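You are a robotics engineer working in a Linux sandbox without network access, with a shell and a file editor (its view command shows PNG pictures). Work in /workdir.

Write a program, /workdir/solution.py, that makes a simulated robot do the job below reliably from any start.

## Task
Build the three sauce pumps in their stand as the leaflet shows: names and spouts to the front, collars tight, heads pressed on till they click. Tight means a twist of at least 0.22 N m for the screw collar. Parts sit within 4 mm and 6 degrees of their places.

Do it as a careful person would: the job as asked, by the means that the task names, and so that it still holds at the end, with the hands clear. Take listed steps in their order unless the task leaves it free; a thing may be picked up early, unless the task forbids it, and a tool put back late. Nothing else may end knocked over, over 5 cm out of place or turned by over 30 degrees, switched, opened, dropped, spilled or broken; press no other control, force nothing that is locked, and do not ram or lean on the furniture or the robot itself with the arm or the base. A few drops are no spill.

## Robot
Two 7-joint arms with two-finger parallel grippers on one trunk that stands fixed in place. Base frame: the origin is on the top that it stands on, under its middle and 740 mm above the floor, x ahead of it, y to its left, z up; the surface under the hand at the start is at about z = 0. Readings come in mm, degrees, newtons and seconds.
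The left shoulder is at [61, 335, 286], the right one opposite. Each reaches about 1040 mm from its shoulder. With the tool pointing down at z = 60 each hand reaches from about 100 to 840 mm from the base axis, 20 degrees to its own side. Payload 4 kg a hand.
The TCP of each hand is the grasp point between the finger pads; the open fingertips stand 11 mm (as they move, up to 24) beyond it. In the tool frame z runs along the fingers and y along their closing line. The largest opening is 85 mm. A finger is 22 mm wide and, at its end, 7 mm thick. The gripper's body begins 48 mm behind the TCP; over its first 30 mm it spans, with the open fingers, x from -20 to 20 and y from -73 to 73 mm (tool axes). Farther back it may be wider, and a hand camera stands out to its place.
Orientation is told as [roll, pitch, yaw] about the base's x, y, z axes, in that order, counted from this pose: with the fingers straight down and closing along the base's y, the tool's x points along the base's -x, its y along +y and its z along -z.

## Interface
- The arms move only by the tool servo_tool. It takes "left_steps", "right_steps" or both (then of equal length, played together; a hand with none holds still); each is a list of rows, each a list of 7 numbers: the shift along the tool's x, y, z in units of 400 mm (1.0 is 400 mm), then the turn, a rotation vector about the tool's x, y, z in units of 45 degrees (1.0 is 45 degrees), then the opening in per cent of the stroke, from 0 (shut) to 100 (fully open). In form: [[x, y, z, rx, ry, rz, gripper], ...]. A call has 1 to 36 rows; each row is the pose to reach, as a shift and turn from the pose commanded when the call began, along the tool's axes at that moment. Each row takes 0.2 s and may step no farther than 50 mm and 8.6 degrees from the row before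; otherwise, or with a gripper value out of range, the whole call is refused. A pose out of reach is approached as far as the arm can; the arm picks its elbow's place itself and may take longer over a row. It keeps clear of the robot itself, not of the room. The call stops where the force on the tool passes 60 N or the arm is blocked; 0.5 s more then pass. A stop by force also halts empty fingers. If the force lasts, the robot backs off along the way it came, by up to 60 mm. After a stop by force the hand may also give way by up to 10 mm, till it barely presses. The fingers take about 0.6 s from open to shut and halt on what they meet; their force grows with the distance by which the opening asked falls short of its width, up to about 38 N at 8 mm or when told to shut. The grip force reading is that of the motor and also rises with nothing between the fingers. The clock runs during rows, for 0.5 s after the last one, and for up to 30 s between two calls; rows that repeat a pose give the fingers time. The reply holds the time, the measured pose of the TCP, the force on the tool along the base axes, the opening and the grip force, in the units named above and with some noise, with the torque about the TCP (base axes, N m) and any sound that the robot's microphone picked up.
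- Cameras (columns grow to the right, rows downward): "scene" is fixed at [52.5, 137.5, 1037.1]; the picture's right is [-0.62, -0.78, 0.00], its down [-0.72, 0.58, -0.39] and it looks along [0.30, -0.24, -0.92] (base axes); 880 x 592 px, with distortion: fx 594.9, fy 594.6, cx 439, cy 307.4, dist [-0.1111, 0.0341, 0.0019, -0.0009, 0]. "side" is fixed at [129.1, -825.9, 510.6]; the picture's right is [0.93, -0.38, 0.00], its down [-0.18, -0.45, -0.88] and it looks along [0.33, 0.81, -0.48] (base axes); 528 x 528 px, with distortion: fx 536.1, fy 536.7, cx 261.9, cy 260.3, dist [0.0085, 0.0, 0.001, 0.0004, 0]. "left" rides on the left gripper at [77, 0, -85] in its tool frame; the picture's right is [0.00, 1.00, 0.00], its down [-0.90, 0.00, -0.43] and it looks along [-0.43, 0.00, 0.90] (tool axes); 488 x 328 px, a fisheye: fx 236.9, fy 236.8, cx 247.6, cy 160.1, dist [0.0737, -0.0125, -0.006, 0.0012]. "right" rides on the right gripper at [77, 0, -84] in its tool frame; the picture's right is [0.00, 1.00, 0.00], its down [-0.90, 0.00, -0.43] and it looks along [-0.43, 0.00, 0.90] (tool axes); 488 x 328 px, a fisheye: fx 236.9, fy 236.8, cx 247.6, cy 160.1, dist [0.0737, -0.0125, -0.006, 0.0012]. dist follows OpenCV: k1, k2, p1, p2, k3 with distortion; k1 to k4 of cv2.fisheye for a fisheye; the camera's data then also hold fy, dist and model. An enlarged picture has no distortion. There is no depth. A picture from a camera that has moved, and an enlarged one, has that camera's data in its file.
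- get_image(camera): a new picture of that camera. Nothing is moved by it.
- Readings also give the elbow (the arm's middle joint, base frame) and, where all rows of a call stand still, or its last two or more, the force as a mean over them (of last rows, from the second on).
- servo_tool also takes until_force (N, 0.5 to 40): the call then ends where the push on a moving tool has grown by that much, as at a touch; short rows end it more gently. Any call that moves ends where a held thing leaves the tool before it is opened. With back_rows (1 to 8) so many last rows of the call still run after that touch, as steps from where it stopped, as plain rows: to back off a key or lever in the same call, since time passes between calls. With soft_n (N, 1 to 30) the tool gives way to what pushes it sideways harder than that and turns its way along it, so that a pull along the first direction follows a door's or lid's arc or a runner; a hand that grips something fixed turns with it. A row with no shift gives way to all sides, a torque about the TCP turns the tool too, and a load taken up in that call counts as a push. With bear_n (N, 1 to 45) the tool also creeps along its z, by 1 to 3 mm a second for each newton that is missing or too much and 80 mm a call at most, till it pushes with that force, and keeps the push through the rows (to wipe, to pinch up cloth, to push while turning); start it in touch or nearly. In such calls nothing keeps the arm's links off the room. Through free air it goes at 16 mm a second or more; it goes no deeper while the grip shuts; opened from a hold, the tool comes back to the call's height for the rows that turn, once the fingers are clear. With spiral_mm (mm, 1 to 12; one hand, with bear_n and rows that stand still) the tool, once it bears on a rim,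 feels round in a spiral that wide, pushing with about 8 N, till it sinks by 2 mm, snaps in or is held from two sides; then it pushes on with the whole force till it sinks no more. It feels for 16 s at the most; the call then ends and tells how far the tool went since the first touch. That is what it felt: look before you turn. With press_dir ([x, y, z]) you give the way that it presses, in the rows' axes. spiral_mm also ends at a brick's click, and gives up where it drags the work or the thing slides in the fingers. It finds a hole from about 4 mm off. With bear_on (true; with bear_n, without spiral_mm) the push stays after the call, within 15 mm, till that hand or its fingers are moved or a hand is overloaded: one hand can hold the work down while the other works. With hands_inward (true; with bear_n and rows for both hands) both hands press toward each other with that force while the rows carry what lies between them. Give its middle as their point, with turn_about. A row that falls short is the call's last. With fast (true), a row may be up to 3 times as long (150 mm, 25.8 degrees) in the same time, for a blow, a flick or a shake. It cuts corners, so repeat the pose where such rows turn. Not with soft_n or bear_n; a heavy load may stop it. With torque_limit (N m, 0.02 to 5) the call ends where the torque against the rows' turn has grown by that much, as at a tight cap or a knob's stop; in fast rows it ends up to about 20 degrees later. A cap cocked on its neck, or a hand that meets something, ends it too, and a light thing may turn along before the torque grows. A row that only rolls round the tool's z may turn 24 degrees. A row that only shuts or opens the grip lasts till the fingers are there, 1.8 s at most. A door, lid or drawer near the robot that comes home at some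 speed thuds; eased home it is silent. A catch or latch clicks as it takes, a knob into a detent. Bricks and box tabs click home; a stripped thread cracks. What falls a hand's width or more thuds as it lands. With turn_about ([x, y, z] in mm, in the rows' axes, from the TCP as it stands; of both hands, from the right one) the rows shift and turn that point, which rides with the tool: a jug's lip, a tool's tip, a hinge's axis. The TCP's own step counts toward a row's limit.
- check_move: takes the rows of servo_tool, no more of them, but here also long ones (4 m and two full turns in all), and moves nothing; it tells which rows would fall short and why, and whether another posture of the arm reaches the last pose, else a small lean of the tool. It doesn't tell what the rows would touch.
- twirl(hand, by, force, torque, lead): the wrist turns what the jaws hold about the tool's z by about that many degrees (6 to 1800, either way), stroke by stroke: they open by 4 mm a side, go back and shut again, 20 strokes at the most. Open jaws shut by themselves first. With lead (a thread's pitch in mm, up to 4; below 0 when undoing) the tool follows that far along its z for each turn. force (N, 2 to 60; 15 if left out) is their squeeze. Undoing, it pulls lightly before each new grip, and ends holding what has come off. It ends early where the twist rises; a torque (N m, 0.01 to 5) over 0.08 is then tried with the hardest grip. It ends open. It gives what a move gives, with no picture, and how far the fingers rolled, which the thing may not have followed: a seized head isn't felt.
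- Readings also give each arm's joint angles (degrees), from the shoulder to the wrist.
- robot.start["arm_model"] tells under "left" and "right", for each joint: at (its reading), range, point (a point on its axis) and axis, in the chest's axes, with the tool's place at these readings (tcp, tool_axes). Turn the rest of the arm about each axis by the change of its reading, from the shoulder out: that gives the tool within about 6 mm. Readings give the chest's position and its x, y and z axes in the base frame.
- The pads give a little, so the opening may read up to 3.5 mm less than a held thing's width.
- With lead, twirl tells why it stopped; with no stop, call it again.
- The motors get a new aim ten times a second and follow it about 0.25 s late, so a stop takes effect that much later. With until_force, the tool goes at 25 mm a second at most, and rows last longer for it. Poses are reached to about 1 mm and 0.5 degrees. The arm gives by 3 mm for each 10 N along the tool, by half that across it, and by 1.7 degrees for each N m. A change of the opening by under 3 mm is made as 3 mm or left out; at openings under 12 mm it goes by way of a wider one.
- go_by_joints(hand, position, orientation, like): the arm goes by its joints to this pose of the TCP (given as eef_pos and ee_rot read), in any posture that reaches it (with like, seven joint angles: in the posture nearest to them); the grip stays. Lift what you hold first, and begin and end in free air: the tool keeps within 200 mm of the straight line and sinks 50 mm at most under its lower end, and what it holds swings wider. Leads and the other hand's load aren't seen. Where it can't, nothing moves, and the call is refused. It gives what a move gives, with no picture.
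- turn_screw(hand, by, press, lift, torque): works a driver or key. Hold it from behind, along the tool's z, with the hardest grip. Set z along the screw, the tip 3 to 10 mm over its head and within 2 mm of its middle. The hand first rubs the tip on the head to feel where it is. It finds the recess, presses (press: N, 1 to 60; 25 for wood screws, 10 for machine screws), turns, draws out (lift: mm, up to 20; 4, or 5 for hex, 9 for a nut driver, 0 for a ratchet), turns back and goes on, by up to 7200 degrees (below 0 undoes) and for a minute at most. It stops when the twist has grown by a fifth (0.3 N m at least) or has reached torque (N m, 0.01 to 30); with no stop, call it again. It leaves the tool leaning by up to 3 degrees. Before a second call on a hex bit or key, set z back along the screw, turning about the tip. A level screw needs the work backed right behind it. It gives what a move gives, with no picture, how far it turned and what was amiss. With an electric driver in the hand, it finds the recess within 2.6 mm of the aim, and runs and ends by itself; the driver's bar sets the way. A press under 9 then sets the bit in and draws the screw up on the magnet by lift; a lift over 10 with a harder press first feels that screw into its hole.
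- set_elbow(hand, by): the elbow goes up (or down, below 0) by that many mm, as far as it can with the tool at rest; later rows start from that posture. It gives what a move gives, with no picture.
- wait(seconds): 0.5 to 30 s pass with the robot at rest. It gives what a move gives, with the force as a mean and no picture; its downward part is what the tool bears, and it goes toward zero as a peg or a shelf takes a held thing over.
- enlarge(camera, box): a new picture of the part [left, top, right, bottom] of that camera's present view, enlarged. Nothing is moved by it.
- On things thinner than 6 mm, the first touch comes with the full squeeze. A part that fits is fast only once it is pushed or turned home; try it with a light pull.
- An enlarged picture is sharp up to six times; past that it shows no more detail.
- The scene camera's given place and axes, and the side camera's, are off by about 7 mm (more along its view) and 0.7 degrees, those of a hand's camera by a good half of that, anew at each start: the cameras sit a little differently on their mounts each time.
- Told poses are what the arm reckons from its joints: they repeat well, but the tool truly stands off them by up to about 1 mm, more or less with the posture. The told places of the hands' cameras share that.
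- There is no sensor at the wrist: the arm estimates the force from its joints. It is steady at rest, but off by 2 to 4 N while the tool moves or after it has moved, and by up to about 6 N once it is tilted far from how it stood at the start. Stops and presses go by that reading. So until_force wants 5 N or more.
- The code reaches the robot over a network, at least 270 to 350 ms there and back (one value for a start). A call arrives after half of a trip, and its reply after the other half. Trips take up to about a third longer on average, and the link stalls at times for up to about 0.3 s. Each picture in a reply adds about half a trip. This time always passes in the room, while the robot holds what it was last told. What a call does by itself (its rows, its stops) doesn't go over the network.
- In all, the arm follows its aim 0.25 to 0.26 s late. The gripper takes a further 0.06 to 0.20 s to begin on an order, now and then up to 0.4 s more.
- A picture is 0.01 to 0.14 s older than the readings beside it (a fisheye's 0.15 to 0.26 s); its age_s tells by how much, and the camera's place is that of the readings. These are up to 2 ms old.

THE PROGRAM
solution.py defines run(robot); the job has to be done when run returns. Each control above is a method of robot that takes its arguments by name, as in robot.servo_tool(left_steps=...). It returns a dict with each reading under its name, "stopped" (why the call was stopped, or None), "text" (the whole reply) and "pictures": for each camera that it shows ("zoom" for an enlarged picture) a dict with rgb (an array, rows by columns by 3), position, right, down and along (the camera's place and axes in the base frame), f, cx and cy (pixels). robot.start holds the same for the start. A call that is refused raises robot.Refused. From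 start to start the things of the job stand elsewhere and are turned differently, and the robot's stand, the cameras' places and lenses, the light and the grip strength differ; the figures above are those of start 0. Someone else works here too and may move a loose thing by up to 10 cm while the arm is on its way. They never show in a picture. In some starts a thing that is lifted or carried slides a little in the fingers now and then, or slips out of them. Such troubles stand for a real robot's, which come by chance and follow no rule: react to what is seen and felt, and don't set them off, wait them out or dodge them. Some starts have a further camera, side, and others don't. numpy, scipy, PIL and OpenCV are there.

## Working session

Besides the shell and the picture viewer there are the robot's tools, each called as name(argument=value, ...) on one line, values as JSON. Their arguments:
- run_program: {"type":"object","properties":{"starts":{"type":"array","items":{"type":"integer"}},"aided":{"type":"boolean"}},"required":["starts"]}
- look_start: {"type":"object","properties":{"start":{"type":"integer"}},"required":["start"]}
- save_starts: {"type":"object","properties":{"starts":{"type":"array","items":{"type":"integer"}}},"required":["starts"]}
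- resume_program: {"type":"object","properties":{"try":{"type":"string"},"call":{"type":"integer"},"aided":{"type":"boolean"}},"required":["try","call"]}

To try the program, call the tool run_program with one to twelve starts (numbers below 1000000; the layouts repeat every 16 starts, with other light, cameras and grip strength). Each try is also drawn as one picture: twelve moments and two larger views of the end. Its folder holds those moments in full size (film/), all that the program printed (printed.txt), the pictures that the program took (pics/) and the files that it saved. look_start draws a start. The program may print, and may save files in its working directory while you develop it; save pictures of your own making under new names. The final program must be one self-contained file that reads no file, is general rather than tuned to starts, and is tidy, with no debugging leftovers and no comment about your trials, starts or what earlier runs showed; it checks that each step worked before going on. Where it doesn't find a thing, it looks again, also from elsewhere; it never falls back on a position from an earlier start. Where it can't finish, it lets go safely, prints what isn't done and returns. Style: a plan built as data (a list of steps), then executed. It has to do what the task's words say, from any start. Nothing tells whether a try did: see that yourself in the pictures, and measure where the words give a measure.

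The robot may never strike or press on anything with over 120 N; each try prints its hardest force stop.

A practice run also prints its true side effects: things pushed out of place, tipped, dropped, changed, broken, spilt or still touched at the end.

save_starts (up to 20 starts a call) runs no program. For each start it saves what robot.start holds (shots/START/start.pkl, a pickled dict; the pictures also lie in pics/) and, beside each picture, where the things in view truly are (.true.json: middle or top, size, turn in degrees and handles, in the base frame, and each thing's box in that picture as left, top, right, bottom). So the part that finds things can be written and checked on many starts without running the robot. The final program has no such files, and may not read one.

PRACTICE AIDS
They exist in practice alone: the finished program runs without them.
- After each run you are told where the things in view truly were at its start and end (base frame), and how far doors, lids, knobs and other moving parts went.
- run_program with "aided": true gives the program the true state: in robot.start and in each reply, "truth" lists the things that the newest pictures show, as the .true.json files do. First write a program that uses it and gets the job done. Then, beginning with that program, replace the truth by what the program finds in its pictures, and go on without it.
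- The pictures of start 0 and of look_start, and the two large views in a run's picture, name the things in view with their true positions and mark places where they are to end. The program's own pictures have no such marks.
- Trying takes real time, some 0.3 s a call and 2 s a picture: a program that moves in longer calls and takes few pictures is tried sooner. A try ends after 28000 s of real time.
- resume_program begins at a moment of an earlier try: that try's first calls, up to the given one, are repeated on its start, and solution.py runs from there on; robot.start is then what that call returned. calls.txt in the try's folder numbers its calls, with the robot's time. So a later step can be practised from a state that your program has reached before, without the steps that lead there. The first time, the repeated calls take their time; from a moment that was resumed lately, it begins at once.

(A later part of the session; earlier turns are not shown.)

```bash
cd /workdir && cat dev/src/f_arm.py dev/src/g_hold.py
```

```text
# ---------------------------------------------------------------------------------- arms

STROKE, SLIDE, CRUISE = 85.0, 16.0, 130.0
TRAVEL_STEP, CARRYING_STEP = 48.0, 26.0


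class Setback(Exception):
    """An attempt has failed; the step may be tried again."""


class Blocked(Setback):
    """An arm did not get to a pose."""


class Arm:
    """One arm with its gripper and its camera. grasp is the tool's pose in its load's frame."""

    def __init__(self, robot, side):
        self.robot, self.side, self.readings = robot, side, robot.start
        self.opening = STROKE
        self.lens = robot.start["pictures"][side]
        camera = np.eye(4)
        camera[:3] = np.array([self.lens[key] for key in ("right", "down", "along", "position")]).T
        self.camera, self.mount = inv(self.pose) @ camera, np.eye(4)
        self.load, self.grasp = None, None

    def reading(self, name):
        return np.array(self.readings[f"{self.side}_{name}"], float)

    @property
    def pose(self):
        return frame(*self.reading("eef_pos"), *self.reading("ee_rot")[::-1]) @ DOWN

    @property
    def width(self):
        return float(self.reading("width"))

    @property
    def heard_click(self):
        return any(sound in self.readings["text"] for sound in ("snap", "click"))

    @property
    def body(self):
        """Points on the hand and on what it holds, in the tool frame."""
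        points = [cloud_of(gripper(round(self.width)), 12)]
        if self.load is None:
            return np.vstack([*points, cloud_of(gripper(round(self.opening)), 12)])
        return np.vstack([*points, moved(inv(self.grasp), cloud_of(self.load.solids, 12))])

    def call(self, control, **arguments):
        """Uses a control of the robot; returns why it stopped early, if it did."""
        try:
            self.readings = getattr(self.robot, control)(**arguments)
        except self.robot.Refused as refusal:
            raise Setback(f"{control} was refused: {refusal}") from None
        if self.load is not None:
            self.load.pose = self.pose @ inv(self.grasp)
            if self.width < 1.2 or "left the tool" in (self.readings["stopped"] or ""):
                self.load.score, self.load = 0, None
                raise Setback("it slipped from the fingers")
        return self.readings["stopped"]

    def follow(self, poses, **options):
        base, stopped = self.pose, None
        while poses and not stopped:
            motions = list(itertools.takewhile(lambda motion: norm(motion[3:]) < 160,
                                               (motion_of(inv(base) @ pose) for pose in poses[:36])))
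            rows = [[*(motion[:3] / 400).tolist(), *(motion[3:] / 45).tolist(),
                     float(100 * self.opening / STROKE)] for motion in motions]
            stopped = self.call("servo_tool", **{f"{self.side}_steps": rows}, **options)
            base, poses = poses[len(rows) - 1], poses[len(rows):]
        return stopped

    def line(self, goal, step=30.0, **options):
        return self.follow(between(self.pose, goal, step), **options)

    def shift(self, offset):
        return self.line(frame(*offset) @ self.pose)

    def open(self, opening):
        self.opening = float(np.clip(opening, 0, STROKE))
        return self.follow([self.pose])

    def travel(self, goal, room):
        far, laden = norm((goal - self.pose)[:2, 3]) > 100, self.load is not None
        poses = route(self.side, self.pose, goal, room, self.body, SLIDE * (far and laden), CRUISE * (far and not laden),
                      CARRYING_STEP if laden else TRAVEL_STEP)
        if poses is None:
            raise Blocked(f"the {self.side} arm finds no clear way")
        stopped = self.follow(poses)
        if stopped or norm(motion_of(inv(goal) @ self.pose)) > 8:
            self.straighten()
            raise Blocked(f"the {self.side} arm stopped on its way: {stopped or 'out of reach'}")
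        if abs(self.reading("joint angles")[2]) > 35 and abs(posture(self.side, goal)[0, 6]) < 140:
            self.call("set_elbow", hand=self.side, by=300)

    def straighten(self):
        """Rises clear of the table and, if the arm is twisted, takes its usual posture."""
        self.shift([0, 0, max(340 - self.pose[2, 3], 0)])
        usual = JOINT_SIGNS[self.side] * posture(self.side, self.pose)[0]
        if np.abs(self.reading("joint angles") - usual)[:4].max() > 55:
            bearing, radius = polar(self.side, self.pose)[:2]
            self.shift(frame(yaw=bearing)[:3, 0] * (370 - radius))
            goal = around(self.side, bearing, 370, 340)
            self.call("go_by_joints", hand=self.side, position=goal[:3, 3].tolist(),
                      orientation=[0.0, 0.0, float(yaw_of(goal @ DOWN))],
                      like=(JOINT_SIGNS[self.side] * posture(self.side, goal)[0]).tolist())

    def align(self, goal, height):
        """Comes down toward this height over a goal in short moves, each mending the last one's error."""
        for extra in (9, 6, 4, 2, 0):
            if self.line(raised(goal, height + extra), 5, until_force=8):
                return
            if extra < 9 and norm((self.pose - goal)[:2, 3]) < 0.45:
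                return

    def lower(self, goal, beyond=0.0):
        """Comes down on a goal till it touches something; returns the height that is left."""
        self.line(raised(goal, -beyond), 3, until_force=7)
        return (self.pose - goal)[2, 3]

    def feel_round(self):
        """Bears down lightly and feels round for the hole under the load."""
        self.follow([self.pose] * 2, bear_n=10, spiral_mm=4, press_dir=(-self.pose[2, :3]).tolist())

    def press(self, goal, force):
        """Pushes straight down to a goal and a little more, with at most this force, then eases off.

        Returns the height that is left, and whether a click was heard.
        """
        start, rest = self.pose, self.reading("contact_force")
        ordered, clicked, firm = np.zeros(3), False, 0
        while firm < 3 and -ordered[2] < 60:
            push, error = self.reading("contact_force") - rest, (goal - self.pose)[:3, 3]
            if push[2] > force or error[2] > 3:
                break
            offset = np.r_[np.clip(0.6 * error[:2] + 0.25 * push[:2], -2, 2), -2.5]
            ordered += offset
            stopped = self.shift(offset)
            clicked |= self.heard_click
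            firm += (self.pose - goal)[2, 3] < 1.5
            if stopped:
                return (self.pose - goal)[2, 3], clicked
        left = (self.pose - goal)[2, 3]
        self.line(frame(*((self.pose - start)[:3, 3] - ordered)) @ self.pose, 8)
        return left, clicked or self.heard_click

    def picture(self, box):
        picture = self.robot.enlarge(camera=self.side, box=[int(v) for v in box])["pictures"]["zoom"]
        return View(picture, self.mount, self.pose, self.width)

    def look(self, points, margin=12):
        """An enlarged picture round some points of the room."""
        local = moved(inv(self.pose @ self.camera @ self.mount), points)
        angle = np.arctan2(norm(local[:, :2], axis=1), local[:, 2])[:, None]
        bent = angle * np.polyval([*self.lens["dist"][::-1], 1], np.minimum(angle, 1.3) ** 2)
        size = np.array(self.lens["rgb"].shape[1::-1])
        pixels = np.clip(unit(local[:, :2]) * bent * self.lens["f"] + [self.lens["cx"], self.lens["cy"]], 0, size)
        side = np.clip(np.ptp(pixels, axis=0).max() + 2 * margin, 80, size.min())
        corner = np.clip((pixels.min(0) + pixels.max(0) - side) / 2, 0, size - side)
        return self.picture([*corner, *(corner + side)])


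# -------------------------------------------------------------------------------- grasps

@dataclass(frozen=True)
class Hold:
    """How a kind of part is gripped and set in.

    It is gripped at one of its points, from one of its turns, with the fingertips no lower than
    lowest over its foot. Its foot ends at the height seat in the stand. Counted from there, it
    meets its hole's rim at entry, may halt at perch till it is made fast, and may be let go
    below loose. A shift in the fingers counts as seen if it exceeds blur.
    """
    height: float
    width: float
    points: tuple
    lowest: float
    turns: tuple
    seat: float
    entry: float
    perch: float = 0.0
    loose: float = 3.5
    run_up: float = 0.0
    blur: float = 2.5


ALL_ROUND = tuple(range(0, 360, 15))
HOLDS = {
    "crock": Hold(78, 56, ((0, 0, 50),), 34, (0, 90, 180, 270), seat=POCKET_FLOOR, entry=18),
    "barrel": Hold(90, 19.4, ((0, 0, 84),), 72.5, ALL_ROUND, seat=18, entry=68),
    "collar": Hold(17, 47, ((0, 0, 9),), 2.5, ALL_ROUND, seat=75.5, entry=19, perch=4.4, loose=8),
    "plunger": Hold(50, 12, ((0, 0, 36),), 24.5, ALL_ROUND, seat=88, entry=20, perch=17.5, loose=19),
    "head": Hold(21, 26, ((0, 0, 10), (5, 0, 10), (-5, 0, 10)), 3, (0, 180, -15, 15, 165, 195, -30, 30, 150, 210),
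                 seat=130, entry=8, perch=7.3, loose=10.8),
    "pan": Hold(18, 3, tuple(itertools.product((18.4, -18.4), (44, -44), (13,))), 8.7, (90, 270),
                seat=RECESS_FLOOR, entry=10, loose=9, run_up=25, blur=12),
}
LEANS = (0, *(sign * lean for lean in (12, 24, 36, 45, 57, 78, 90, 123, 135) for sign in (1, -1)))


def grasps_of(part):
    """Tool poses in the part's frame, each as deep as the part and the table allow, with a cost."""
    hold = HOLDS[part.kind]
    for point, turn, lean in itertools.product(hold.points, hold.turns, LEANS):
        centred = frame(*point, yaw=turn, pitch=lean) @ DOWN
        tool = part.pose @ centred
        floors = [(tool, 2.2), (centred, hold.lowest)][:1 + (abs(lean) <= 90)]
        depth = min((pose[2, 3] - floor - 11 * abs(pose[2, 0])) / max(-pose[2, 2], 0.1) for pose, floor in floors)
        if depth > -6 and tool[2, 2] < -0.5 and abs(tool[2, 1]) < 0.5:
            yield (centred @ frame(z=min(depth, 16) - fingertip(hold.width)),
                   (180 - lean_of(tool)) / 2 + 60 * abs(tool[2, 1]) + 2 * min(norm(point[:2]), 5))


def strain(side, tool, body, room, rise=0.0):
    """How awkward a tool pose is, for the arm and among the things; infinite if it can't be taken."""
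    spare = ease(side, [tool, raised(tool, rise)]).min()
    if spare < 2:
        return np.inf
    points = moved(tool, body)
    gap, roll = room.gap(points), abs(posture(side, tool)[0, 6])
    return 60 / spare + 40 / gap + room.risk(points) / 4 + max(roll - 125, 0) / 3 if gap else np.inf


def transfers(side, part, goals, room):
    """The ways to carry a part to one of some goals, as (cost, opening, grasp, goal)."""
    hold, known = HOLDS[part.kind], {}
    wide, narrow = ((hold.width + extra, np.vstack([cloud_of(gripper(round(hold.width + e)), 10) for e in (0, extra)]))
                    for extra in (18, 9))
    for grasp, cost in grasps_of(part):
        taking, opening = min((strain(side, part.pose @ grasp, hand, room, 70) + 3 * rank, opening)
                              for rank, (opening, hand) in enumerate((wide, narrow)))
        for goal in goals if taking < np.inf else ():
            tool = goal @ grasp
            key = (np.round(tool, 1) + 0).tobytes()
            if key not in known and tool[2, 2] < -0.5:
                known[key] = (strain(side, tool, narrow[1], room, hold.entry + 40)
                              + abs(posture(side, tool)[0, 6]) / 60)
            if known.get(key, np.inf) < np.inf:
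                yield cost + taking + known[key], opening, grasp, goal


def alike(kind, pose):
    """The poses in which a part looks the same as in this one."""
    period = 360 if kind == "crock" else SYMMETRY[kind] or 15
    return [pose @ frame(yaw=yaw) for yaw in range(0, 360, period)]
```

```bash
cd /workdir && cat dev/src/a_geom.py dev/src/b_model.py dev/src/d_kin.py dev/src/e_room.py
```

```text
"""Builds the three sauce pumps in their stand, as the leaflet shows.

The hand cameras survey the table and fit edge models of the parts to what they see. The
job is a list of steps, one for each part; a step looks again at its part and its place,
picks an arm and a grasp, sets the part in and checks the result by touch and by sight.
Lengths are in mm, angles in degrees, and poses are 4 x 4 matrices in the base frame.
"""
import itertools
from contextlib import suppress
from dataclasses import dataclass, replace
from functools import lru_cache

import cv2
import numpy as np
from scipy import fft, ndimage
from scipy.spatial.transform import Rotation

inv = np.linalg.inv
norm = np.linalg.norm


# ------------------------------------------------------------------------------ geometry

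def frame(x=0.0, y=0.0, z=0.0, yaw=0.0, pitch=0.0, roll=0.0):
    (cy, cp, cr), (sy, sp, sr) = (f(np.radians([yaw, pitch, roll])) for f in (np.cos, np.sin))
    return np.array([[cy * cp, cy * sp * sr - sy * cr, cy * sp * cr + sy * sr, x],
                     [sy * cp, sy * sp * sr + cy * cr, sy * sp * cr - cy * sr, y],
                     [-sp, cp * sr, cp * cr, z],
                     [0.0, 0.0, 0.0, 1.0]])


def twist(motion):
    """The pose made of a shift and a rotation vector."""
    pose = frame(*motion[:3])
    pose[:3, :3] = cv2.Rodrigues(np.radians(np.array(motion[3:], float)))[0]
    return pose


def motion_of(pose):
    return np.r_[pose[:3, 3], Rotation.from_matrix(pose[:3, :3]).as_rotvec(degrees=True)]


def moved(pose, points):
    return points @ pose[:3, :3].T + pose[:3, 3]


def raised(pose, height):
    return frame(z=height) @ pose


def yaw_of(pose):
    return np.degrees(np.arctan2(pose[1, 0], pose[0, 0]))


def lean_of(pose):
    return np.degrees(np.arccos(np.clip(pose[2, 2], -1, 1)))


def wrap(angle):
    return (angle + 180) % 360 - 180


def unit(vectors):
    return vectors / np.maximum(norm(vectors, axis=-1, keepdims=True), 1e-9)


DOWN = frame(pitch=180)


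# ---------------------------------------------------------------------------- part models

@dataclass(frozen=True)
class Solid:
    """An upright box with rounded corners, or a cylinder; a hollow one is only a rim at z1."""
    half_x: float
    half_y: float
    z0: float
    z1: float
    corner: float = 0.0
    fillet: float = 0.0
    place: tuple = ()
    hollow: bool = False
    drawn: bool = True

    @lru_cache(None)
    def pose(self):
        return frame(*self.place)

    @lru_cache(None)
    def outline(self, step):
        """Points round the cross-section and their outward normals."""
        core = np.array([self.half_x - self.corner, self.half_y - self.corner, 0])
        points, normals = [], []
        for quarter in range(4):
            axes = frame(yaw=90 * quarter)[:3, :3]
            out, along = np.abs(axes.T @ core)[:2]
            count, arc = round(2 * along / step), round(1.57 * self.corner / min(step, 1.5))
            for s in (np.arange(count) + 0.5) / max(count, 1):
                points.append(axes @ [out + self.corner, along * (2 * s - 1), 0])
                normals.append(axes[:, 0])
            for s in (np.arange(arc) + 0.5) / max(arc, 1) * np.pi / 2:
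                normals.append(axes @ [np.cos(s), np.sin(s), 0])
                points.append(axes @ [out, along, 0] + self.corner * normals[-1])
        return np.array(points), np.array(normals)

    def edges(self, eye, step):
        """Points and tangents of the edges that face an eye, both in the part's frame."""
        eye = moved(inv(self.pose()), eye)
        outline, normals = self.outline(step)
        up = np.sign(self.z1 - self.z0)
        points, tangents = [], []
        for z, sign in ((self.z1, up),) if self.hollow else ((self.z1, up), (self.z0, -up)):
            core = outline - self.fillet * normals + [0, 0, z - sign * self.fillet]
            side, cap = ((eye - core) * normals).sum(1), (eye[2] - core[:, 2]) * sign
            seen = cap > 0 if self.hollow else (side * cap < 0) | ((cap > 0) & (self.fillet < 1.3))
            side, cap = np.where(side * cap < 0, np.abs([side, cap]), 1.0)
            bulge = unit(cap[:, None] * normals + side[:, None] * [0, 0, sign])
            points.append((core + self.fillet * bulge)[seen])
            tangents.append(np.cross([0, 0, 1], normals[seen]))
        heights = np.arange(self.z0 + self.fillet + 1, self.z1 - self.fillet - 1, step)
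        for signs in () if self.hollow else itertools.product((1, -1), (1, -1), (0,)):
            core = np.multiply(signs, [self.half_x - self.corner, self.half_y - self.corner, 0])
            across = unit(np.cross([0, 0, 1], eye - core))
            if across[0] * across[1] * signs[0] * signs[1] > 0:
                points.append(core + self.corner * np.abs(across) * signs + np.outer(heights, [0, 0, 1]))
                tangents.append(np.tile([0.0, 0, 1], (len(heights), 1)))
        return moved(self.pose(), np.vstack(points)), np.vstack(tangents) @ self.pose()[:3, :3].T

    def hides(self, points, eye):
        """Which points, in the part's frame, have this solid between them and the eye."""
        local = inv(self.pose())
        start = moved(local, points) - [0, 0, (self.z0 + self.z1) / 2]
        ray = (eye - points) @ local[:3, :3].T + 1e-9
        shrink = 0.3 + 0.4 * self.fillet
        half = np.array([self.half_x, self.half_y, (self.z1 - self.z0) / 2]) - shrink
        radius = np.hypot(self.half_x - self.corner, self.half_y - self.corner) + self.corner - shrink
        one, two = (-half - start) / ray, (half - start) / ray
        length = (ray[:, :2] ** 2).sum(1)
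        middle = -(start[:, :2] * ray[:, :2]).sum(1) / length
        chord = np.sqrt(np.maximum(middle ** 2 - ((start[:, :2] ** 2).sum(1) - radius ** 2) / length, 0))
        enter = np.maximum(np.minimum(one, two).max(1), middle - chord)
        leave = np.minimum(np.maximum(one, two).min(1), middle + chord)
        return np.maximum(enter, 0) < np.minimum(leave, 1)

    @lru_cache(None)
    def cloud(self, step):
        """Points all over the surface, in the part's frame."""
        spread = lambda low, high: np.linspace(low, high, int((high - low) / step) + 2)
        xs, ys = spread(-self.half_x, self.half_x), spread(-self.half_y, self.half_y)
        grid = np.stack(np.meshgrid(xs, ys, spread(self.z0, self.z1), indexing="ij"), -1)
        shell = np.ones(grid.shape[:3], bool)
        shell[1:-1, 1:-1, 1:-1] = False
        points = grid[shell]
        core = np.array([self.half_x, self.half_y]) - self.corner
        inner = np.clip(points[:, :2], -core, core)
        outer = points[:, :2] - inner
        points[:, :2] = inner + unit(outer) * np.minimum(norm(outer, axis=1), self.corner)[:, None]
        return moved(self.pose(), points)


def rod(radius, z0, z1, **options):
    return Solid(radius, radius, z0, z1, radius, **options)


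def rim(radius, z, **options):
    return rod(radius, z - 1, z, hollow=True, **options)


def sheet(low, high, half_width, **options):
    """A rectangle on the leaflet, measured up its slope."""
    x, _, z = moved(frame(z=6, pitch=60.5), np.array([-(low + high) / 2, 0, 0]))
    return Solid((high - low) / 2, half_width, -2, 0, place=(x, 0, z, 0, 60.5), **options)


def gripper(width):
    """The hand, in the tool frame, with its fingers this far apart."""
    tip = fingertip(width)
    solids = [Solid(36, 44, -150, -72, 25), Solid(14, 14, -100, -70, place=(77, 0)),
              Solid(25, 16, -125, -92, place=(55, 0)), rod(48, -320, -150),
              Solid(25, 30, -190, -145, place=(65, 0)), Solid(20, 40, -80, -48)]
    for sign in (1, -1):
        span = lambda half_x, y0, y1, z0, z1: Solid(half_x, (y1 - y0) / 2, z0, z1,
                                                    place=(0, sign * (y0 + y1) / 2))
        knuckle = 64 + width / 9
        solids += [span(11, width / 2, width / 2 + 7, tip - 8, tip),
                   span(11, width / 2, width / 2 + 14, tip - 38, tip - 8),
                   span(20, width / 2 + 2, width / 2 + 14, tip - 58, tip - 38),
                   span(14, width / 2 + 14, width / 2 + 31, tip - 58, tip - 42),
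                   span(20, 10, max(40, width / 2 + 14), -85, tip - 58),
                   span(14, 10, (width / 2 + 31 + knuckle) / 2, tip - 70, tip - 58),
                   span(14, 10, knuckle, -85, tip - 70)]
    return tuple(solids)


def fingertip(width):
    """How far the fingertips stand beyond the TCP."""
    return np.sqrt(57.5 ** 2 - (width / 2 - 5.5) ** 2) - 33


PITCH, COLUMN = 88.0, 100.7
POCKET_X, POCKET_FLOOR = -26.3, 8.0
RECESS_X, RECESS_FLOOR = 39.3, 6.0

SHAPES = {
    "stand": (Solid(39.5, 135, 0, 26, place=(-26.5, 0)), Solid(26.5, 135, 0, 13, place=(39.5, 0)),
              Solid(20.5, 126.5, RECESS_FLOOR, 13, place=(RECESS_X, 0), hollow=True),
              *(Solid(29.3, 29.3, POCKET_FLOOR, 26, place=(POCKET_X, y), hollow=True)
                for y in (-PITCH, 0, PITCH))),
    "crock": (Solid(28, 28, 0, 62, 4, 4), rod(18.75, 60, 78, fillet=0.5), rim(16, 78)),
    "barrel": (rod(4, 0, 33), rod(11, 38, 59), rod(14.75, 63, 68, drawn=False), rod(18.2, 68, 70.2),
               rod(10.1, 70.2, 88.7), rim(9.2, 90), rim(7.5, 90), rim(6.45, 88.7)),
    "collar": (rod(23.6, 0, 15.5), rim(22.1, 17), rim(11.25, 17), rod(20.3, 14, 0, hollow=True)),
    "plunger": (rod(6, 0, 42.1), rod(4, 42.1, 49), rim(3, 50)),
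    "head": (rod(13, 0, 17), rim(11.5, 19.2), rod(3.75, 13, 52.9, place=(0, 0, 14.05, 0, 90.6)),
             rod(3.75, 0, 9.7, place=(52.9, 0, 12.5, 0, 140))),
    "pan": (Solid(18, 124, 0, 17, 4, 1.5), Solid(19, 125, 16.5, 18, 4), Solid(17, 123, 2, 18, 2, hollow=True)),
    "plunger rack": (Solid(16, 95, 0, 18),),
    "barrel rack": (Solid(23, 95, 0, 74), *(rim(16, 74, place=(0, y)) for y in (-66, 0, 66))),
    "leaflet": (sheet(0, 300, 210), sheet(8, 270, 201.5, hollow=True), sheet(94, 182, 201.5, hollow=True),
                sheet(94, 270, COLUMN, hollow=True)),
}
SHAPES["full rack"] = SHAPES["plunger rack"] + tuple(
    rod(radius, z0, z1, place=(0, y)) for y in (-66, 0, 66) for radius, z0, z1 in ((6, 18, 47), (4, 47, 55)))
SYMMETRY = {"stand": 360, "crock": 90, "barrel": 0, "collar": 0, "plunger": 0, "head": 360, "pan": 180,
            "plunger rack": 180, "full rack": 180, "barrel rack": 180}
ROUND = [kind for kind, period in SYMMETRY.items() if not period]


@dataclass(eq=False)
class Part:
    """A thing on the table. Its frame has z up its axis and x toward its front."""
    kind: str
    pose: np.ndarray
    score: float = 0.0
    name: str = ""
    tone: tuple = (0.0, -0.25, 0.35)

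    @property
    def solids(self):
        return SHAPES[self.kind]

    def cloud(self, step):
        return moved(self.pose, cloud_of(self.solids, step))

    def share_in(self, other):
        """The share of this part's surface that lies within another part."""
        points = moved(inv(other.pose), self.cloud(6))
        return np.any([solid.hides(points, points + 0.01) for solid in other.solids if not solid.hollow],
                      axis=0).mean()


@lru_cache(64)
def cloud_of(solids, step):
    return np.vstack([solid.cloud(step) for solid in solids if not solid.hollow])


# ---------------------------------------------------------------------------- kinematics

SHOULDER = {"left": np.array([60.0, 330.0, 285.8]), "right": np.array([60.0, -330.0, 285.8])}
JOINT_SIGNS = {"left": np.array([-1, 1, 1, 1, 1, 1, 1]), "right": np.array([1, 1, -1, 1, -1, 1, -1])}
UPPER_ARM, FOREARM, HAND = 420.8, 314.4, 309.5
UPPER_ARM_LEAN = 12.0  # an upper arm that stands steeper than this tends to twist in long moves
JOINT_RANGE = np.array([[-150, 150], [-40, 110], [-90, 90], [14, 142], [-120, 120], [12, 113],
                        [-166, 166]])


def posture(side, poses):
    """Joint angles that reach tool poses with the elbow straight above the arm's line."""
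    poses = np.reshape(poses, (-1, 4, 4))
    wrist = poses[:, :3, 3] - HAND * poses[:, :3, 2] - SHOULDER[side]
    reach = norm(wrist, axis=1)
    swing = np.arctan2(wrist[:, 1], wrist[:, 0])
    bend = np.arccos(np.clip((reach ** 2 - UPPER_ARM ** 2 - FOREARM ** 2)
                             / (2 * UPPER_ARM * FOREARM), -1, 1))
    lift = np.arccos(wrist[:, 2] / reach) - np.arctan2(FOREARM * np.sin(bend),
                                                       UPPER_ARM + FOREARM * np.cos(bend))
    forearm = Rotation.from_euler("ZY", np.c_[swing, lift + bend]).as_matrix()
    hand = forearm.transpose(0, 2, 1) @ poses[:, :3, :3]
    return np.degrees(np.c_[swing, lift, 0 * lift, bend, np.arctan2(hand[:, 1, 2], hand[:, 0, 2]),
                            np.arccos(np.clip(hand[:, 2, 2], -1, 1)),
                            np.arctan2(-hand[:, 2, 1], hand[:, 2, 0])])


def ease(side, poses):
    """For each tool pose, how many degrees the tightest joint has to spare."""
    joints = posture(side, poses)
    return np.minimum(joints - JOINT_RANGE[:, 0], JOINT_RANGE[:, 1] - joints).min(axis=1)


def around(side, bearing, radius, height, turn=90):
    """A tool pose that points down, in polar coordinates about a shoulder."""
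    return frame(*SHOULDER[side][:2], yaw=bearing) @ frame(radius, 0, height, turn) @ DOWN


def polar(side, pose):
    """A tool pose as bearing, radius, height, lean (two numbers) and unwrapped wrist roll."""
    x, y = pose[:2, 3] - SHOULDER[side][:2]
    bearing = np.degrees(np.arctan2(y, x))
    local = frame(yaw=-bearing) @ pose
    lean = unit(np.cross([0, 0, -1], local[:3, 2])) * (180 - lean_of(local))
    roll = -yaw_of(twist([0, 0, 0, *-lean]) @ local @ DOWN) + 180
    wrist = posture(side, pose)[0, 6]
    return np.array([bearing, np.hypot(x, y), pose[2, 3], *lean[:2], wrist + wrap(roll - wrist)])


def from_polar(side, values):
    bearing, radius, height, lean_x, lean_y, roll = values
    return (frame(*SHOULDER[side][:2], yaw=bearing) @ twist([radius, 0, height, lean_x, lean_y, 0])
            @ frame(yaw=180 - roll) @ DOWN)


def between(start, goal, step=40.0, turn=7.5):
    """Poses along the straight line to a goal, without the start."""
    motion = motion_of(inv(start) @ goal)
    count = int(max(1, np.ceil(norm(motion[:3]) / step), np.ceil(norm(motion[3:]) / turn)))
    return [start @ twist(motion * (i + 1) / count) for i in range(count)]


# --------------------------------------------------------------------------- free space

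class Room:
    """A map of how high things stand. Ground beyond the kit may hold things of unknown shape."""

    CELL, CORNER, SIZE = 2.0, np.array([-300.0, -1200.0]), (700, 1150)
    MARGINS = (1, 2, 4, 8, 14)
    STRANGE_HEIGHT, LEAFLET_HEIGHT, LEAFLET_DEPTH, WALL_DEPTH = 180.0, 275.0, 140.0, 188.0
    ROBOT = (rod(72, 0, 400, place=(60, 330)), rod(72, 0, 400, place=(60, -330)), Solid(90, 75, 0, 400, 45))

    def __init__(self, parts, worktop):
        ground = np.stack(np.indices(self.SIZE), -1) * self.CELL + self.CORNER
        height, robot = np.zeros((2, *self.SIZE), np.float32)
        for part in parts:
            points = part.cloud(1.4)
            np.maximum.at(height, self.cells(points), points[:, 2])
        robot[self.cells(cloud_of(self.ROBOT, 5))] = self.ROBOT[0].z1
        robot = cv2.morphologyEx(robot, cv2.MORPH_CLOSE, np.ones((5, 5)))
        self.from_robot = self.distance_to(robot > 0) - self.distance_to(robot == 0)
        leaflet = next((part.pose for part in parts if part.kind == "leaflet"), None)
        if leaflet is None:
            height = np.maximum(height, self.LEAFLET_HEIGHT)
            self.depth = self.beyond = np.zeros(self.SIZE, np.float32)
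        else:
            self.depth = (leaflet[:2, 3] - ground) @ leaflet[:2, 0]
            height[self.depth > self.WALL_DEPTH] = 2000
            inside = np.zeros(self.SIZE, np.uint8)
            kit = np.vstack([worktop, *(part.cloud(100) for part in parts)])
            cv2.fillConvexPoly(inside, cv2.convexHull(np.int32(np.c_[self.cells(kit)][:, ::-1])), 1)
            self.beyond = self.distance_to(inside)
        self.strange = np.where(self.depth > 0, self.LEAFLET_HEIGHT, self.STRANGE_HEIGHT)
        discs = (cv2.getStructuringElement(cv2.MORPH_ELLIPSE, (m | 1, m | 1)) for m in self.MARGINS)
        self.heights = [cv2.dilate(height, disc) for disc in discs]

    def distance_to(self, cells):
        return cv2.distanceTransform(np.uint8(cells == 0), cv2.DIST_L2, 3) * self.CELL

    def space(self, spots):
        """How far spots on the table are from the nearest thing, and from unknown ground."""
        return self.distance_to((self.heights[0] > 0) | (self.beyond > 40) | (self.from_robot < 0))[self.cells(spots)]

    def cells(self, points):
        index = np.clip(np.rint((points[..., :2] - self.CORNER) / self.CELL), 0, np.subtract(self.SIZE, 1))
        return index[..., 0].astype(int), index[..., 1].astype(int)

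    def gap(self, points):
        """The widest of the margins that all points keep from known things; 0 if they touch."""
        cells = self.cells(points)
        return max([m for m, height in zip(self.MARGINS, self.heights)
                    if (points[..., 2] > height[cells] + 1.5).all() and self.from_robot[cells].min() > 0], default=0)

    def fall(self, points):
        """How far the points can sink together till one of them rests on something."""
        return (points[..., 2] - self.heights[0][self.cells(points)]).min(axis=-1)

    def risk(self, points):
        """How far the points reach out over unknown ground, toward the wall or toward the robot."""
        cells = self.cells(points)
        return max((self.beyond[cells] * (points[..., 2] < self.strange[cells])).max(),
                   2 * (self.depth[cells].max() - self.LEAFLET_DEPTH), 2 * (35 - self.from_robot[cells].min()))

    def lift(self, points):
        """How far the points have to be raised to pass well over everything."""
        cells = self.cells(points)
        floor = np.maximum(self.heights[-1][cells], (self.beyond[cells] > 60) * self.strange[cells])
        return (floor + 14 - points[..., 2]).max(axis=-1)


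def paths(side, start, goal):
    """Some ways over the table from one tool pose to another, the plainest first."""
    ends = polar(side, start), polar(side, goal)
    span = np.abs(ends[1] - ends[0])
    count = 2 * int(max(np.hypot(span[1], np.radians(span[0]) * max(ends[0][1], ends[1][1])) / 42,
                        np.hypot(abs((ends[1] - ends[0])[[0, 5]] @ [1, -1]), norm(span[3:5])) / 8) + 1)
    share = np.linspace(0, 1, count + 1)
    midway = np.minimum(1, 4 * np.minimum(share, 1 - share))
    arc = ends[0] + np.outer(share, ends[1] - ends[0])
    chord, tucked, bowed = arc.copy(), arc.copy(), arc.copy()
    x, y = (start[:2, 3] + np.outer(share, (goal - start)[:2, 3]) - SHOULDER[side][:2]).T
    for values, ahead in ((chord, x), (bowed, x + midway * (290 - x))):
        values[:, 0], values[:, 1] = np.degrees(np.arctan2(y, ahead)), np.hypot(ahead, y)
    tucked[:, 1] += midway * (360 - arc[:, 1])
    for turning in (share, np.clip(2 * share - 0.5, 0, 1), np.minimum(2 * share, 1), np.maximum(2 * share - 1, 0)):
        for values in (chord, arc, tucked, bowed):
            values[:, 3:] = ends[0][3:] + np.outer(turning, (ends[1] - ends[0])[3:])
            yield np.array([from_polar(side, row) for row in values])


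def route(side, start, goal, room, body, extra, lowest, step):
    """Tool poses from start to goal: up, over as low as is clear, and down. None if there is no way."""
    options = []
    for detour, poses in enumerate(paths(side, start, goal)):
        points = np.array([moved(pose, body) for pose in poses])
        need = np.maximum(poses[:, 2, 3] + room.lift(points) + extra, lowest)
        apart = np.abs(np.subtract.outer(*[np.arange(len(poses))] * 2))
        need = np.r_[start[2, 3], (need - 30 * np.maximum(apart - 1, 0)).max(1), goal[2, 3]]
        poses[:, 2, 3] = np.minimum(np.maximum.accumulate(need), np.maximum.accumulate(need[::-1])[::-1])[1:-1]
        spare, aloof = ease(side, poses).min(), room.from_robot[room.cells(points)].min(axis=1)
        if spare > min(0, ease(side, [start, goal]).min()) - 3 and aloof.min() > min(8, aloof[0], aloof[-1]) - 4:
            steep, squeeze = max(UPPER_ARM_LEAN - posture(side, poses)[:, 1].min(), 0), max(35 - aloof.min(), 0)
            options.append((poses[:, 2, 3].max() + 12 * detour + 3 * squeeze + 5 * steep - 3 * min(spare, 10),
                            detour, poses))
    if not options:
        return None
    corners = [start, *min(options)[2][::2], goal]
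    return [pose for a, b in zip(corners, corners[1:]) if norm(motion_of(inv(a) @ b)) > 0.5
            for pose in between(a, b, step, 8.4)]
```

```bash
cd /workdir && cat dev/src/c_see.py dev/src/c_seek.py dev/src/c_sfind.py
```

```text
# -------------------------------------------------------------------------------- seeing

FLAT, UPRIGHT, FREE = (0, 1, 5), (0, 1, 2, 5), (0, 1, 2, 3, 4, 5)


class View:
    """An undistorted picture, with the hand that took it. mount corrects the told camera pose.

    Its tones are the logarithms of brightness, redness and blueness, packed as whole numbers.
    """

    STEPS = np.float32(4096)

    def __init__(self, picture, mount, tool, width):
        self.told, self.mount = np.eye(4), mount
        self.told[:3] = np.array([picture[key] for key in ("right", "down", "along", "position")]).T
        self.f, self.centre = picture["f"], np.array([picture["cx"], picture["cy"]])
        self.tool, self.width = tool, width
        self.hand = [moved(tool, solid.cloud(100)) for solid in gripper(round(width))[5:]]
        self.mask, self.masked_for = None, 0
        self.size = np.array(picture["rgb"].shape[1::-1])
        light = np.log(np.sqrt(cv2.GaussianBlur(np.float32(picture["rgb"]) ** 2, (0, 0), 0.8)) + 30)
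        tones = light @ np.float32([[0.33, 2, 0], [0.34, -2, -2], [0.33, 0, 2]])
        slopes = [cv2.Sobel(tones, -1, dx, 1 - dx, scale=1 / 8) for dx in (1, 0)]
        self.noise = float(np.median(norm(np.dstack(slopes), axis=2))) + 0.002
        self.packed = np.int16(tones * self.STEPS)

    @property
    def pose(self):
        return self.told @ self.mount

    def project(self, points):
        local = moved(inv(self.pose), points)
        return local[..., :2] / np.maximum(local[..., 2:], 1) * self.f + self.centre

    def sample(self, image, pixels):
        pixels = np.float32(pixels).reshape(len(pixels), -1, 2)
        return cv2.remap(image, pixels, None, cv2.INTER_LINEAR, borderMode=cv2.BORDER_REPLICATE)

    def tones(self, pixels):
        return self.sample(self.packed, pixels) / self.STEPS

    def shows(self, points, parts=()):
        """Which points lie in the picture and behind neither the hand nor one of the parts."""
        pixels = self.project(points)
        seen = ((pixels > 3) & (pixels < self.size - 4)).all(1)
        eye = self.pose[:3, 3]
        if seen.any():
            x, y, z = moved(inv(self.tool), points[seen]).T
            between_pads = (np.abs(y) < self.width / 2 + 0.5) & (x > -0.9 * z - 45)
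            seen[seen] = between_pads | (self.sample(self.clear(), pixels[seen])[:, 0] > 0)
        for part in parts:
            local = inv(part.pose)
            for solid in part.solids:
                if seen.any() and not solid.hollow:
                    seen[seen] = ~solid.hides(moved(local, points[seen]), moved(local, eye))
        return seen

    def clear(self):
        """A mask of the picture without the hand."""
        if np.abs(self.mount - self.masked_for).max() > 0.5:
            self.mask, self.masked_for = np.ones(self.size[::-1], np.uint8), self.mount.copy()
            for corners in self.hand:
                hull = cv2.convexHull(np.int32(self.project(corners)))
                cv2.fillConvexPoly(self.mask, hull, 0)
                cv2.polylines(self.mask, [hull], True, 0, int(self.f / 50) + 1)
        return self.mask

    def edges(self, part, parts, step):
        """The part's visible edge points, their picture normals, and pixels per mm of shift."""
        eye = moved(inv(part.pose), self.pose[:3, 3])
        found = [solid.edges(eye, step) for solid in part.solids if solid.drawn]
        points = moved(part.pose, np.vstack([points for points, _ in found]))
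        tangents = np.vstack([tangents for _, tangents in found]) @ part.pose[:3, :3].T
        seen = self.shows(points, {part, *parts})
        points, tangents = points[seen], tangents[seen]
        pixels = self.project(points)
        normals = unit(self.project(points + 0.1 * tangents) - pixels)[:, ::-1] * [1, -1]
        gains = ((self.project(points[:, None] + 0.1 * np.eye(3)) - pixels[:, None])
                 * normals[:, None]).sum(2) * 10
        return points, pixels, normals, gains

    def match(self, pixels, normals, reach):
        """For each edge point, the offset to the best picture edge within reach, and its merit."""
        steps = np.linspace(-1, 1, 25)
        line = pixels[:, None] + (steps[:, None] * (normals * reach[:, None])[:, None])
        forth, aside = 0.8 * normals[:, None], 0.8 * normals[:, None, ::-1] * [1, -1]
        a, b, c, d = (self.tones(line + i * forth + j * aside) for i in (1, -1) for j in (1, -1))
        across, along = norm(a + b - c - d, axis=2) / 3.2, norm(a - b + c - d, axis=2) / 3.2
        merit = across ** 2 / (across ** 2 + 6 * along ** 2 + (2 * self.noise) ** 2)
        linear = across * np.exp(0.6 * (a + b + c + d)[..., 0])
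        before, here, after = linear[:, :-2], linear[:, 1:-1], linear[:, 2:]
        peaks = (here > before) & (here >= after)
        best = np.argmax(peaks * (merit * across ** 0.3 * np.exp(-1.5 * steps ** 2))[:, 1:-1], axis=1)
        pick = np.arange(len(best)), best
        fraction = 0.5 * (before - after)[pick] / np.minimum((before - 2 * here + after)[pick], -1e-9)
        return ((steps[best + 1] + np.clip(fraction, -0.5, 0.5) / 12) * reach,
                (peaks * merit[:, 1:-1])[pick])


def fit(parts, views, others=(), reaches=(4, 2.5, 1.5, 1, 1), freedom=FLAT, axes=None, mount=None):
    """Moves parts (and a camera's mount, if given) till their edges lie on the pictures' edges.

    The parts move in the given degrees of freedom of `axes`, or else of a level frame at
    their middle. Each part's score is the share of its visible edges that the pictures show.
    """
    count = 6 * len(parts) + 6
    for reach in reaches:
        free = [6 * i + j for i in range(len(parts)) for j in freedom]
        if mount is not None:
            free += range(count - 6, count if reach < 5 else count - 3)
        normal, pull = np.eye(count) * 0.3, np.zeros(count)
        pivots = [frame(*part.cloud(100).mean(0)) if axes is None else axes for part in parts]
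        for i, (part, pivot) in enumerate(zip(parts, pivots)):
            met = total = 0.0
            for view in views:
                points, pixels, normals, gains = view.edges(part, [*parts, *others], step_for(part))
                if len(points) < 8:
                    continue
                scale = norm(gains, axis=1)
                span = np.maximum(reach * scale, 2.5)
                offsets, merit = view.match(pixels, normals, span)
                rows = np.zeros((len(points), count))
                rows[:, 6 * i:6 * i + 6] = leverage(pivot, points, gains)
                if view.mount is mount:
                    rows[:, -6:] = -leverage(view.pose, points, gains)
                weights = merit / (1 + (offsets / (0.35 * span)) ** 2) / (1 + (0.3 * scale) ** 2)
                normal += (rows.T * weights) @ rows
                pull += (rows.T * weights) @ offsets
                met += (scale * merit * np.exp(-(offsets / (1.2 + 0.5 * scale)) ** 2)).sum()
                total += scale.sum()
            part.score = met / (total + 10)
        change = np.zeros(count)
        change[free] = np.linalg.solve(normal[np.ix_(free, free)], pull[free])
        for i, (part, pivot) in enumerate(zip(parts, pivots)):
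            pose = pivot @ twist(change[6 * i:6 * i + 6]) @ inv(pivot) @ part.pose
            part.pose = pose @ frame(yaw=-yaw_of(inv(part.pose) @ pose)) if part.kind in ROUND else pose
        if mount is not None:
            mount[:] = mount @ twist(change[-6:])


def leverage(pivot, points, gains):
    """Pixels that edge points move for each mm and degree of motion in a pivot's axes."""
    turns = np.radians(np.cross(points - pivot[:3, 3], gains))
    return np.hstack([gains @ pivot[:3, :3], turns @ pivot[:3, :3]])


def step_for(part):
    return float(np.clip(round(max(solid.half_y for solid in part.solids) / 14), 1, 6))


def best_fit(part, views, others, starts, allowed=bool, **options):
    """A copy of the part, fitted from the best of several starting poses."""
    copies = [replace(part, pose=start) for start in starts]
    for copy in copies:
        fit([copy], views, [other for other in others if other is not part], **options)
    return max(copies, key=lambda copy: copy.score * allowed(copy))


def near(pose, spread):
    return [frame(x, y) @ pose for x, y in spread * np.array([[0, 0], [1, 0], [-1, 0], [0, 1], [0, -1]])]


def all_near(pose, spread, step=1.2):
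    return [frame(x, y) @ pose for x, y in itertools.product(np.arange(-spread, spread + 0.1, step), repeat=2)]


def calibrate(mount, parts, views):
    """Finds how a camera truly sits on its hand, from views of the same parts all round."""
    results = []
    for shift in np.vstack([np.zeros(3), np.diag([5, 5, 8]), np.diag([-5, -5, -8])]):
        mount[:], copies = frame(*shift), [replace(part) for part in parts]
        fit(copies, views, reaches=(16, 12, 12, 8, 8, 6, 4, 3, 2, 1.5, 1, 1), mount=mount)
        results.append((sum(copy.score for copy in copies), mount.copy(), copies))
    _, mount[:], copies = max(results, key=lambda result: result[0])
    for part, copy in zip(parts, copies):
        part.pose = copy.pose if copy.score > 0.4 else part.pose


class Sweep:
    """Edge directions in level planes over a square of the table, merged from several views."""

    def __init__(self, views, centre, half, cell):
        self.views, self.cell, self.planes = views, cell, {}
        self.corner, self.size = np.asarray(centre[:2]) - half, cv2.getOptimalDFTSize(int(2 * half / cell))

    def plane(self, z):
        """The spectrum of the edge directions at one height, as complex numbers of double angle."""
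        if z not in self.planes:
            total, weights = np.zeros((self.size,) * 2, np.complex64), np.zeros((self.size,) * 2, np.float32)
            grid = np.array([[self.cell, 0, self.corner[0]], [0, self.cell, self.corner[1]], [0, 0, z], [0, 0, 1]])
            for view in self.views:
                warp = np.c_[np.diag([view.f, view.f, 0])[:, :2], [*view.centre, 1]] @ inv(view.pose)[:3] @ grid
                level = lambda image, size: cv2.warpPerspective(
                    image, warp, size, flags=cv2.INTER_LINEAR | cv2.WARP_INVERSE_MAP)
                depth = np.float32(warp[2, 2] + warp[2, 0] * np.arange(self.size)
                                   + warp[2, 1] * np.arange(self.size)[:, None])
                valid = cv2.erode(level(view.clear(), depth.shape), None, iterations=2) * (depth > 40) * (depth < 900)
                x, y, width, height = cv2.boundingRect(valid)
                if min(width, height) < 5:
                    continue
                cut = np.s_[y:y + height, x:x + width]
                pixels = view.f * self.cell / np.maximum(depth[cut], 40)
                blur = float(np.median(pixels)) / 2
                tones = cv2.GaussianBlur(view.packed, (0, 0), blur) if blur > 0.8 else view.packed
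                tones = level(tones, (x + width, y + height))[cut] / View.STEPS
                slope = cv2.Sobel(tones, -1, 1, 0, scale=1 / 8) + 1j * cv2.Sobel(tones, -1, 0, 1, scale=1 / 8)
                energy = (np.abs(slope) ** 2).sum(2)
                weight = valid[cut] * np.minimum(pixels, 1.5) ** 2
                total[cut] += weight * (slope ** 2).sum(2) / (
                    (energy + cv2.dilate(energy, None)) / 2 + 9 * view.noise ** 2 * np.minimum(pixels, 2) ** 2)
                weights[cut] += weight
            self.planes[z] = fft.fft2(total / (weights + 0.1))
        return self.planes[z]

    def search(self, kind, rest, count):
        """The likeliest poses of a part that lies as `rest` does, anywhere and at any yaw."""
        eye, model = moved(inv(rest), np.array([1, 2, 3000.0])), Part(kind, rest)
        found = [solid.edges(eye, self.cell) for solid in model.solids if solid.drawn]
        points, tangents = (np.vstack(column) for column in zip(*found))
        seen = ~np.any([solid.hides(points, eye) for solid in model.solids if not solid.hollow], axis=0)
        points, tangents = moved(rest, points[seen]), tangents[seen] @ rest[:3, :3].T
        spots, lines = points @ [1, 1j, 0] / self.cell, -(tangents @ [1, 1j, 0]) ** 2
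        levels = np.rint(points[:, 2] / 3).astype(int) * 3
        period = SYMMETRY[kind] if abs(rest[2, 2]) > 0.99 else 360
        yaws = np.linspace(0, period, int(np.radians(period) * np.abs(spots).max() / 2.5) + 1, endpoint=False)
        best, best_yaw = np.full((self.size,) * 2, -1.0), np.zeros((self.size,) * 2)
        for yaw in yaws:
            turn, spectrum = np.exp(1j * np.radians(yaw)), 0
            for z in np.unique(levels):
                stencil, at = np.zeros((self.size,) * 2, np.complex64), spots[levels == z] * turn
                np.add.at(stencil, tuple(np.rint([at.imag, at.real]).astype(int) % self.size), lines[levels == z] * turn ** 2)
                spectrum = spectrum + self.plane(z) * fft.fft2(stencil).conj()
            score = fft.ifft2(spectrum).real / len(points)
            best_yaw[score > best], best = yaw, np.maximum(best, score)
        rows, columns = np.nonzero(best == cv2.dilate(best, None, iterations=int(10 / self.cell)))
        order = np.argsort(-best[rows, columns])[:count]
        return [Part(kind, frame(*(self.corner + self.cell * np.array([column, row])), yaw=best_yaw[row, column])
                     @ rest, best[row, column]) for row, column in zip(rows[order], columns[order])]


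def tint(part, views, parts=()):
    """A part's median brightness, redness and blueness, less those of the table round it."""
    surface = part.cloud(3 * step_for(part))
    middle = surface.mean(0) * [1, 1, 0]
    spokes = surface * [1, 1, 0] - middle
    ground = middle + spokes + 25 * unit(spokes)
    tints, weights = [], []
    for view in views:
        own, around_it = (points[view.shows(points, {part, *parts})] for points in (surface, ground))
        if min(len(own), len(around_it)) > 5:
            tones = [np.median(view.tones(view.project(points))[:, 0], axis=0)
                     for points in (own, around_it)]
            tints.append(tones[0] - tones[1])
            weights.append(len(own) * view.f / norm(view.pose[:3, 3] - middle))
    return np.average(tints, axis=0, weights=weights) if tints else np.zeros(3)


@dataclass(frozen=True)
class Stock:
    """How many of a kind the kit has, and what tells one from the things round it."""
    count: int
    cell: float
    score: float
    light: tuple = (-9, 9)


STOCK = {"pan": Stock(1, 3, 0.3, (-9, -0.15)), "crock": Stock(3, 1.5, 0.3), "barrel rack": Stock(1, 3, 0.35),
         "full rack": Stock(1, 3, 0.28), "collar": Stock(3, 1.5, 0.36, (-9, -0.2)),
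         "barrel": Stock(3, 1.5, 0.34, (-0.35, 9)), "head": Stock(3, 1.5, 0.34, (-9, -0.2)),
         "plunger": Stock(3, 1.0, 0.34, (-0.35, 9))}
SAUCES = {"steak": (-0.47, 0.1, -0.05), "chili": (-0.4, 0.63, 0.05), "mustard": (-0.15, 0.05, -0.65)}
RACKED, NAME_BAND = 5.0, (28, 54)


def find(kind, sweep, known, rests=(frame(),)):
    """Parts of a kind that a sweep shows and that aren't known yet, the clearest first."""
    stock, found = STOCK[kind], []
    leaflets = [part for part in known if part.kind == "leaflet"]
    candidates = [part for rest in rests for part in sweep.search(kind, rest, stock.count + 5)]
    for part in candidates:
        fit([part], sweep.views, [other for other in known if part.share_in(other) == 0], (4, 2, 2))
    for part in sorted(candidates, key=lambda part: -part.score):
        part.tone = tint(part, sweep.views, known)
        if is_likely(part, [*known, *found]) and not any(lies_behind(part, leaflet) for leaflet in leaflets):
            part.name = min(SAUCES, key=lambda sauce: norm(part.tone - SAUCES[sauce])) if kind == "crock" else kind
            found.append(part)
    return found


def is_likely(part, known):
    """Whether a fitted part is clear enough, as light as its kind, and in a place of its own."""
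    stock = STOCK[part.kind]
    return (part.score > stock.score and stock.light[0] < part.tone[0] < stock.light[1]
            and all(part.share_in(other) + other.share_in(part) < 0.3 for other in known))


def likeness_map(part, views, known, corner, cell):
    """For a block of cells over the table, how well the views agree that a part's tone is there."""
    votes, counts = np.zeros((2, 91, 91, 30))
    for view, level in itertools.product(views, range(votes.shape[2])):
        spots = corner + cell * np.insert(np.indices(votes.shape[:2]).reshape(2, -1).T, 2, level, axis=1)
        seen = view.shows(spots, known)
        if seen.sum() > 300:
            tones = view.tones(view.project(spots))[:, 0]
            unlike = norm((tones - np.median(tones[seen], axis=0) - part.tone) * [0.6, 1, 1], axis=1)
            votes[..., level] += (seen * np.exp(-(unlike / 0.3) ** 2)).reshape(votes.shape[:2])
            counts[..., level] += seen.reshape(votes.shape[:2])
    return (votes / (counts + 1)) ** 2


def find_fallen(part, views, known, room):
    """A copy of a part that has come to rest anyhow near where it was: found by its tone, then by its edges."""
    cell, corner = 4.0, np.r_[part.pose[:2, 3] - 180, 2]
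    likeness = likeness_map(part, views, known, corner, cell)
    blobs = ndimage.gaussian_filter(likeness, 2, mode="constant")
    spots = corner + cell * np.argwhere((blobs == ndimage.maximum_filter(blobs, 9)) & (blobs > 0.01))
    spots = sorted(spots[room.fall(spots[:, None]) < 60],
                   key=lambda spot: -blobs[tuple(np.int32((spot - corner) / cell))])
    surface, random, found = cloud_of(part.solids, 6), np.random.default_rng(0), []
    for spot in spots[:3]:
        poses = np.tile(np.eye(4), (4000, 1, 1))
        poses[:, :3, :3] = Rotation.random(len(poses), random).as_matrix()
        poses[:, :3, 3] = random.normal(spot, 8, (len(poses), 3)) - poses[:, :3, :3] @ surface.mean(0)
        clouds = np.array([moved(pose, surface) for pose in poses])
        falls = np.outer(room.fall(clouds), [0, 0, 1])
        poses[:, :3, 3] -= falls
        merit = ndimage.map_coordinates(likeness, ((clouds - falls[:, None] - corner) / cell).T, order=1).mean(0)
        found.append(best_fit(part, views, known, poses[np.argsort(-merit)[:40]], freedom=FREE,
                              allowed=lambda copy: abs(room.fall(copy.cloud(3))) < 6, reaches=(9, 7, 5, 4, 3, 2, 1.5)))
    return max((copy for copy in found if abs(room.fall(copy.cloud(3))) < 6
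                and is_likely(replace(copy, tone=tint(copy, views, known)), known)),
               key=lambda copy: copy.score, default=None)


def lies_behind(part, leaflet):
    x, y = (inv(leaflet.pose) @ part.pose)[:2, 3]
    return x < (0 if abs(y) < leaflet.solids[0].half_y else -Room.WALL_DEPTH)


def find_stand(views, centre=(400, -200), half=700):
    """The stand: pale, and bluer than the table all over. Its pockets alone would fit either way round."""
    stands = [Part("stand", found.pose @ flip, name="stand")
              for found in Sweep(views, centre, half, 4).search("stand", frame(), 4)
              for flip in (frame(), frame(2 * POCKET_X, yaw=180))]
    for stand in stands:
        fit([stand], views, reaches=(8, 5, 3, 2))
    return max(stands, key=lambda stand: stand.score + 0.5 * tint(stand, views)[2])


def find_leaflet(stand, views):
    """The leaflet, which leans back behind the stand. Its panels alone would also fit a column aside."""
    starts = [frame(stand.pose[0, 3] + x, stand.pose[1, 3] + y, yaw=180)
              for x in (80, 105, 130, 155) for y in (-75, -45, -15, 15, 45, 75)]
    leaflet = best_fit(Part("leaflet", None, name="leaflet"), views, [stand], starts, reaches=(20, 12, 7, 4))
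    for shifts in ((-COLUMN, 0, COLUMN), (-7, 0, 7)):
        starts = [leaflet.pose @ frame(x, y, yaw=yaw) for x in (-6, 0, 6) for y in shifts for yaw in (-2, 0, 2)]
        leaflet = best_fit(leaflet, views, [stand], starts, reaches=(10, 6, 4, 3, 2))
    return leaflet


def find_kit(stand, views):
    """Everything of the kit that the views show round the stand."""
    kit = [stand, find_leaflet(stand, views)]
    sweeps = {cell: Sweep(views, stand.pose[:2, 3] - [30, 0], 540, cell) for cell in (1.5, 3)}
    for kind, stock in STOCK.items():
        for part in find(kind, sweeps[stock.cell], kit) if kind != "plunger" else ():
            if sum(other.name == part.name for other in kit) < (1 if kind == "crock" else stock.count):
                kit.append(part)
    for rack in [part for part in kit if part.kind == "full rack"]:
        rack.kind = rack.name = "plunger rack"
        kit += [Part("plunger", rack.pose @ frame(0, y, RACKED), 0.5, "plunger") for y in (-66, 0, 66)]
    return kit


def lettering(face, view, parts):
    """How strongly a crock's face, given as the crock's frame turned to it, shows upright strokes."""
    grid = np.stack(np.meshgrid(28.0, np.arange(-19, 19, 0.4), np.arange(*NAME_BAND, 0.8)), -1)[:, 0]
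    points = moved(face, grid)
    if view.shows(points[::4, ::3].reshape(-1, 3), parts).mean() < 0.7:
        return np.nan
    patch = cv2.GaussianBlur(view.tones(view.project(points)), (0, 0), 1.2)
    return float(np.median(np.abs(patch[3:] - patch[:-3]).sum(2).max(1)))
```

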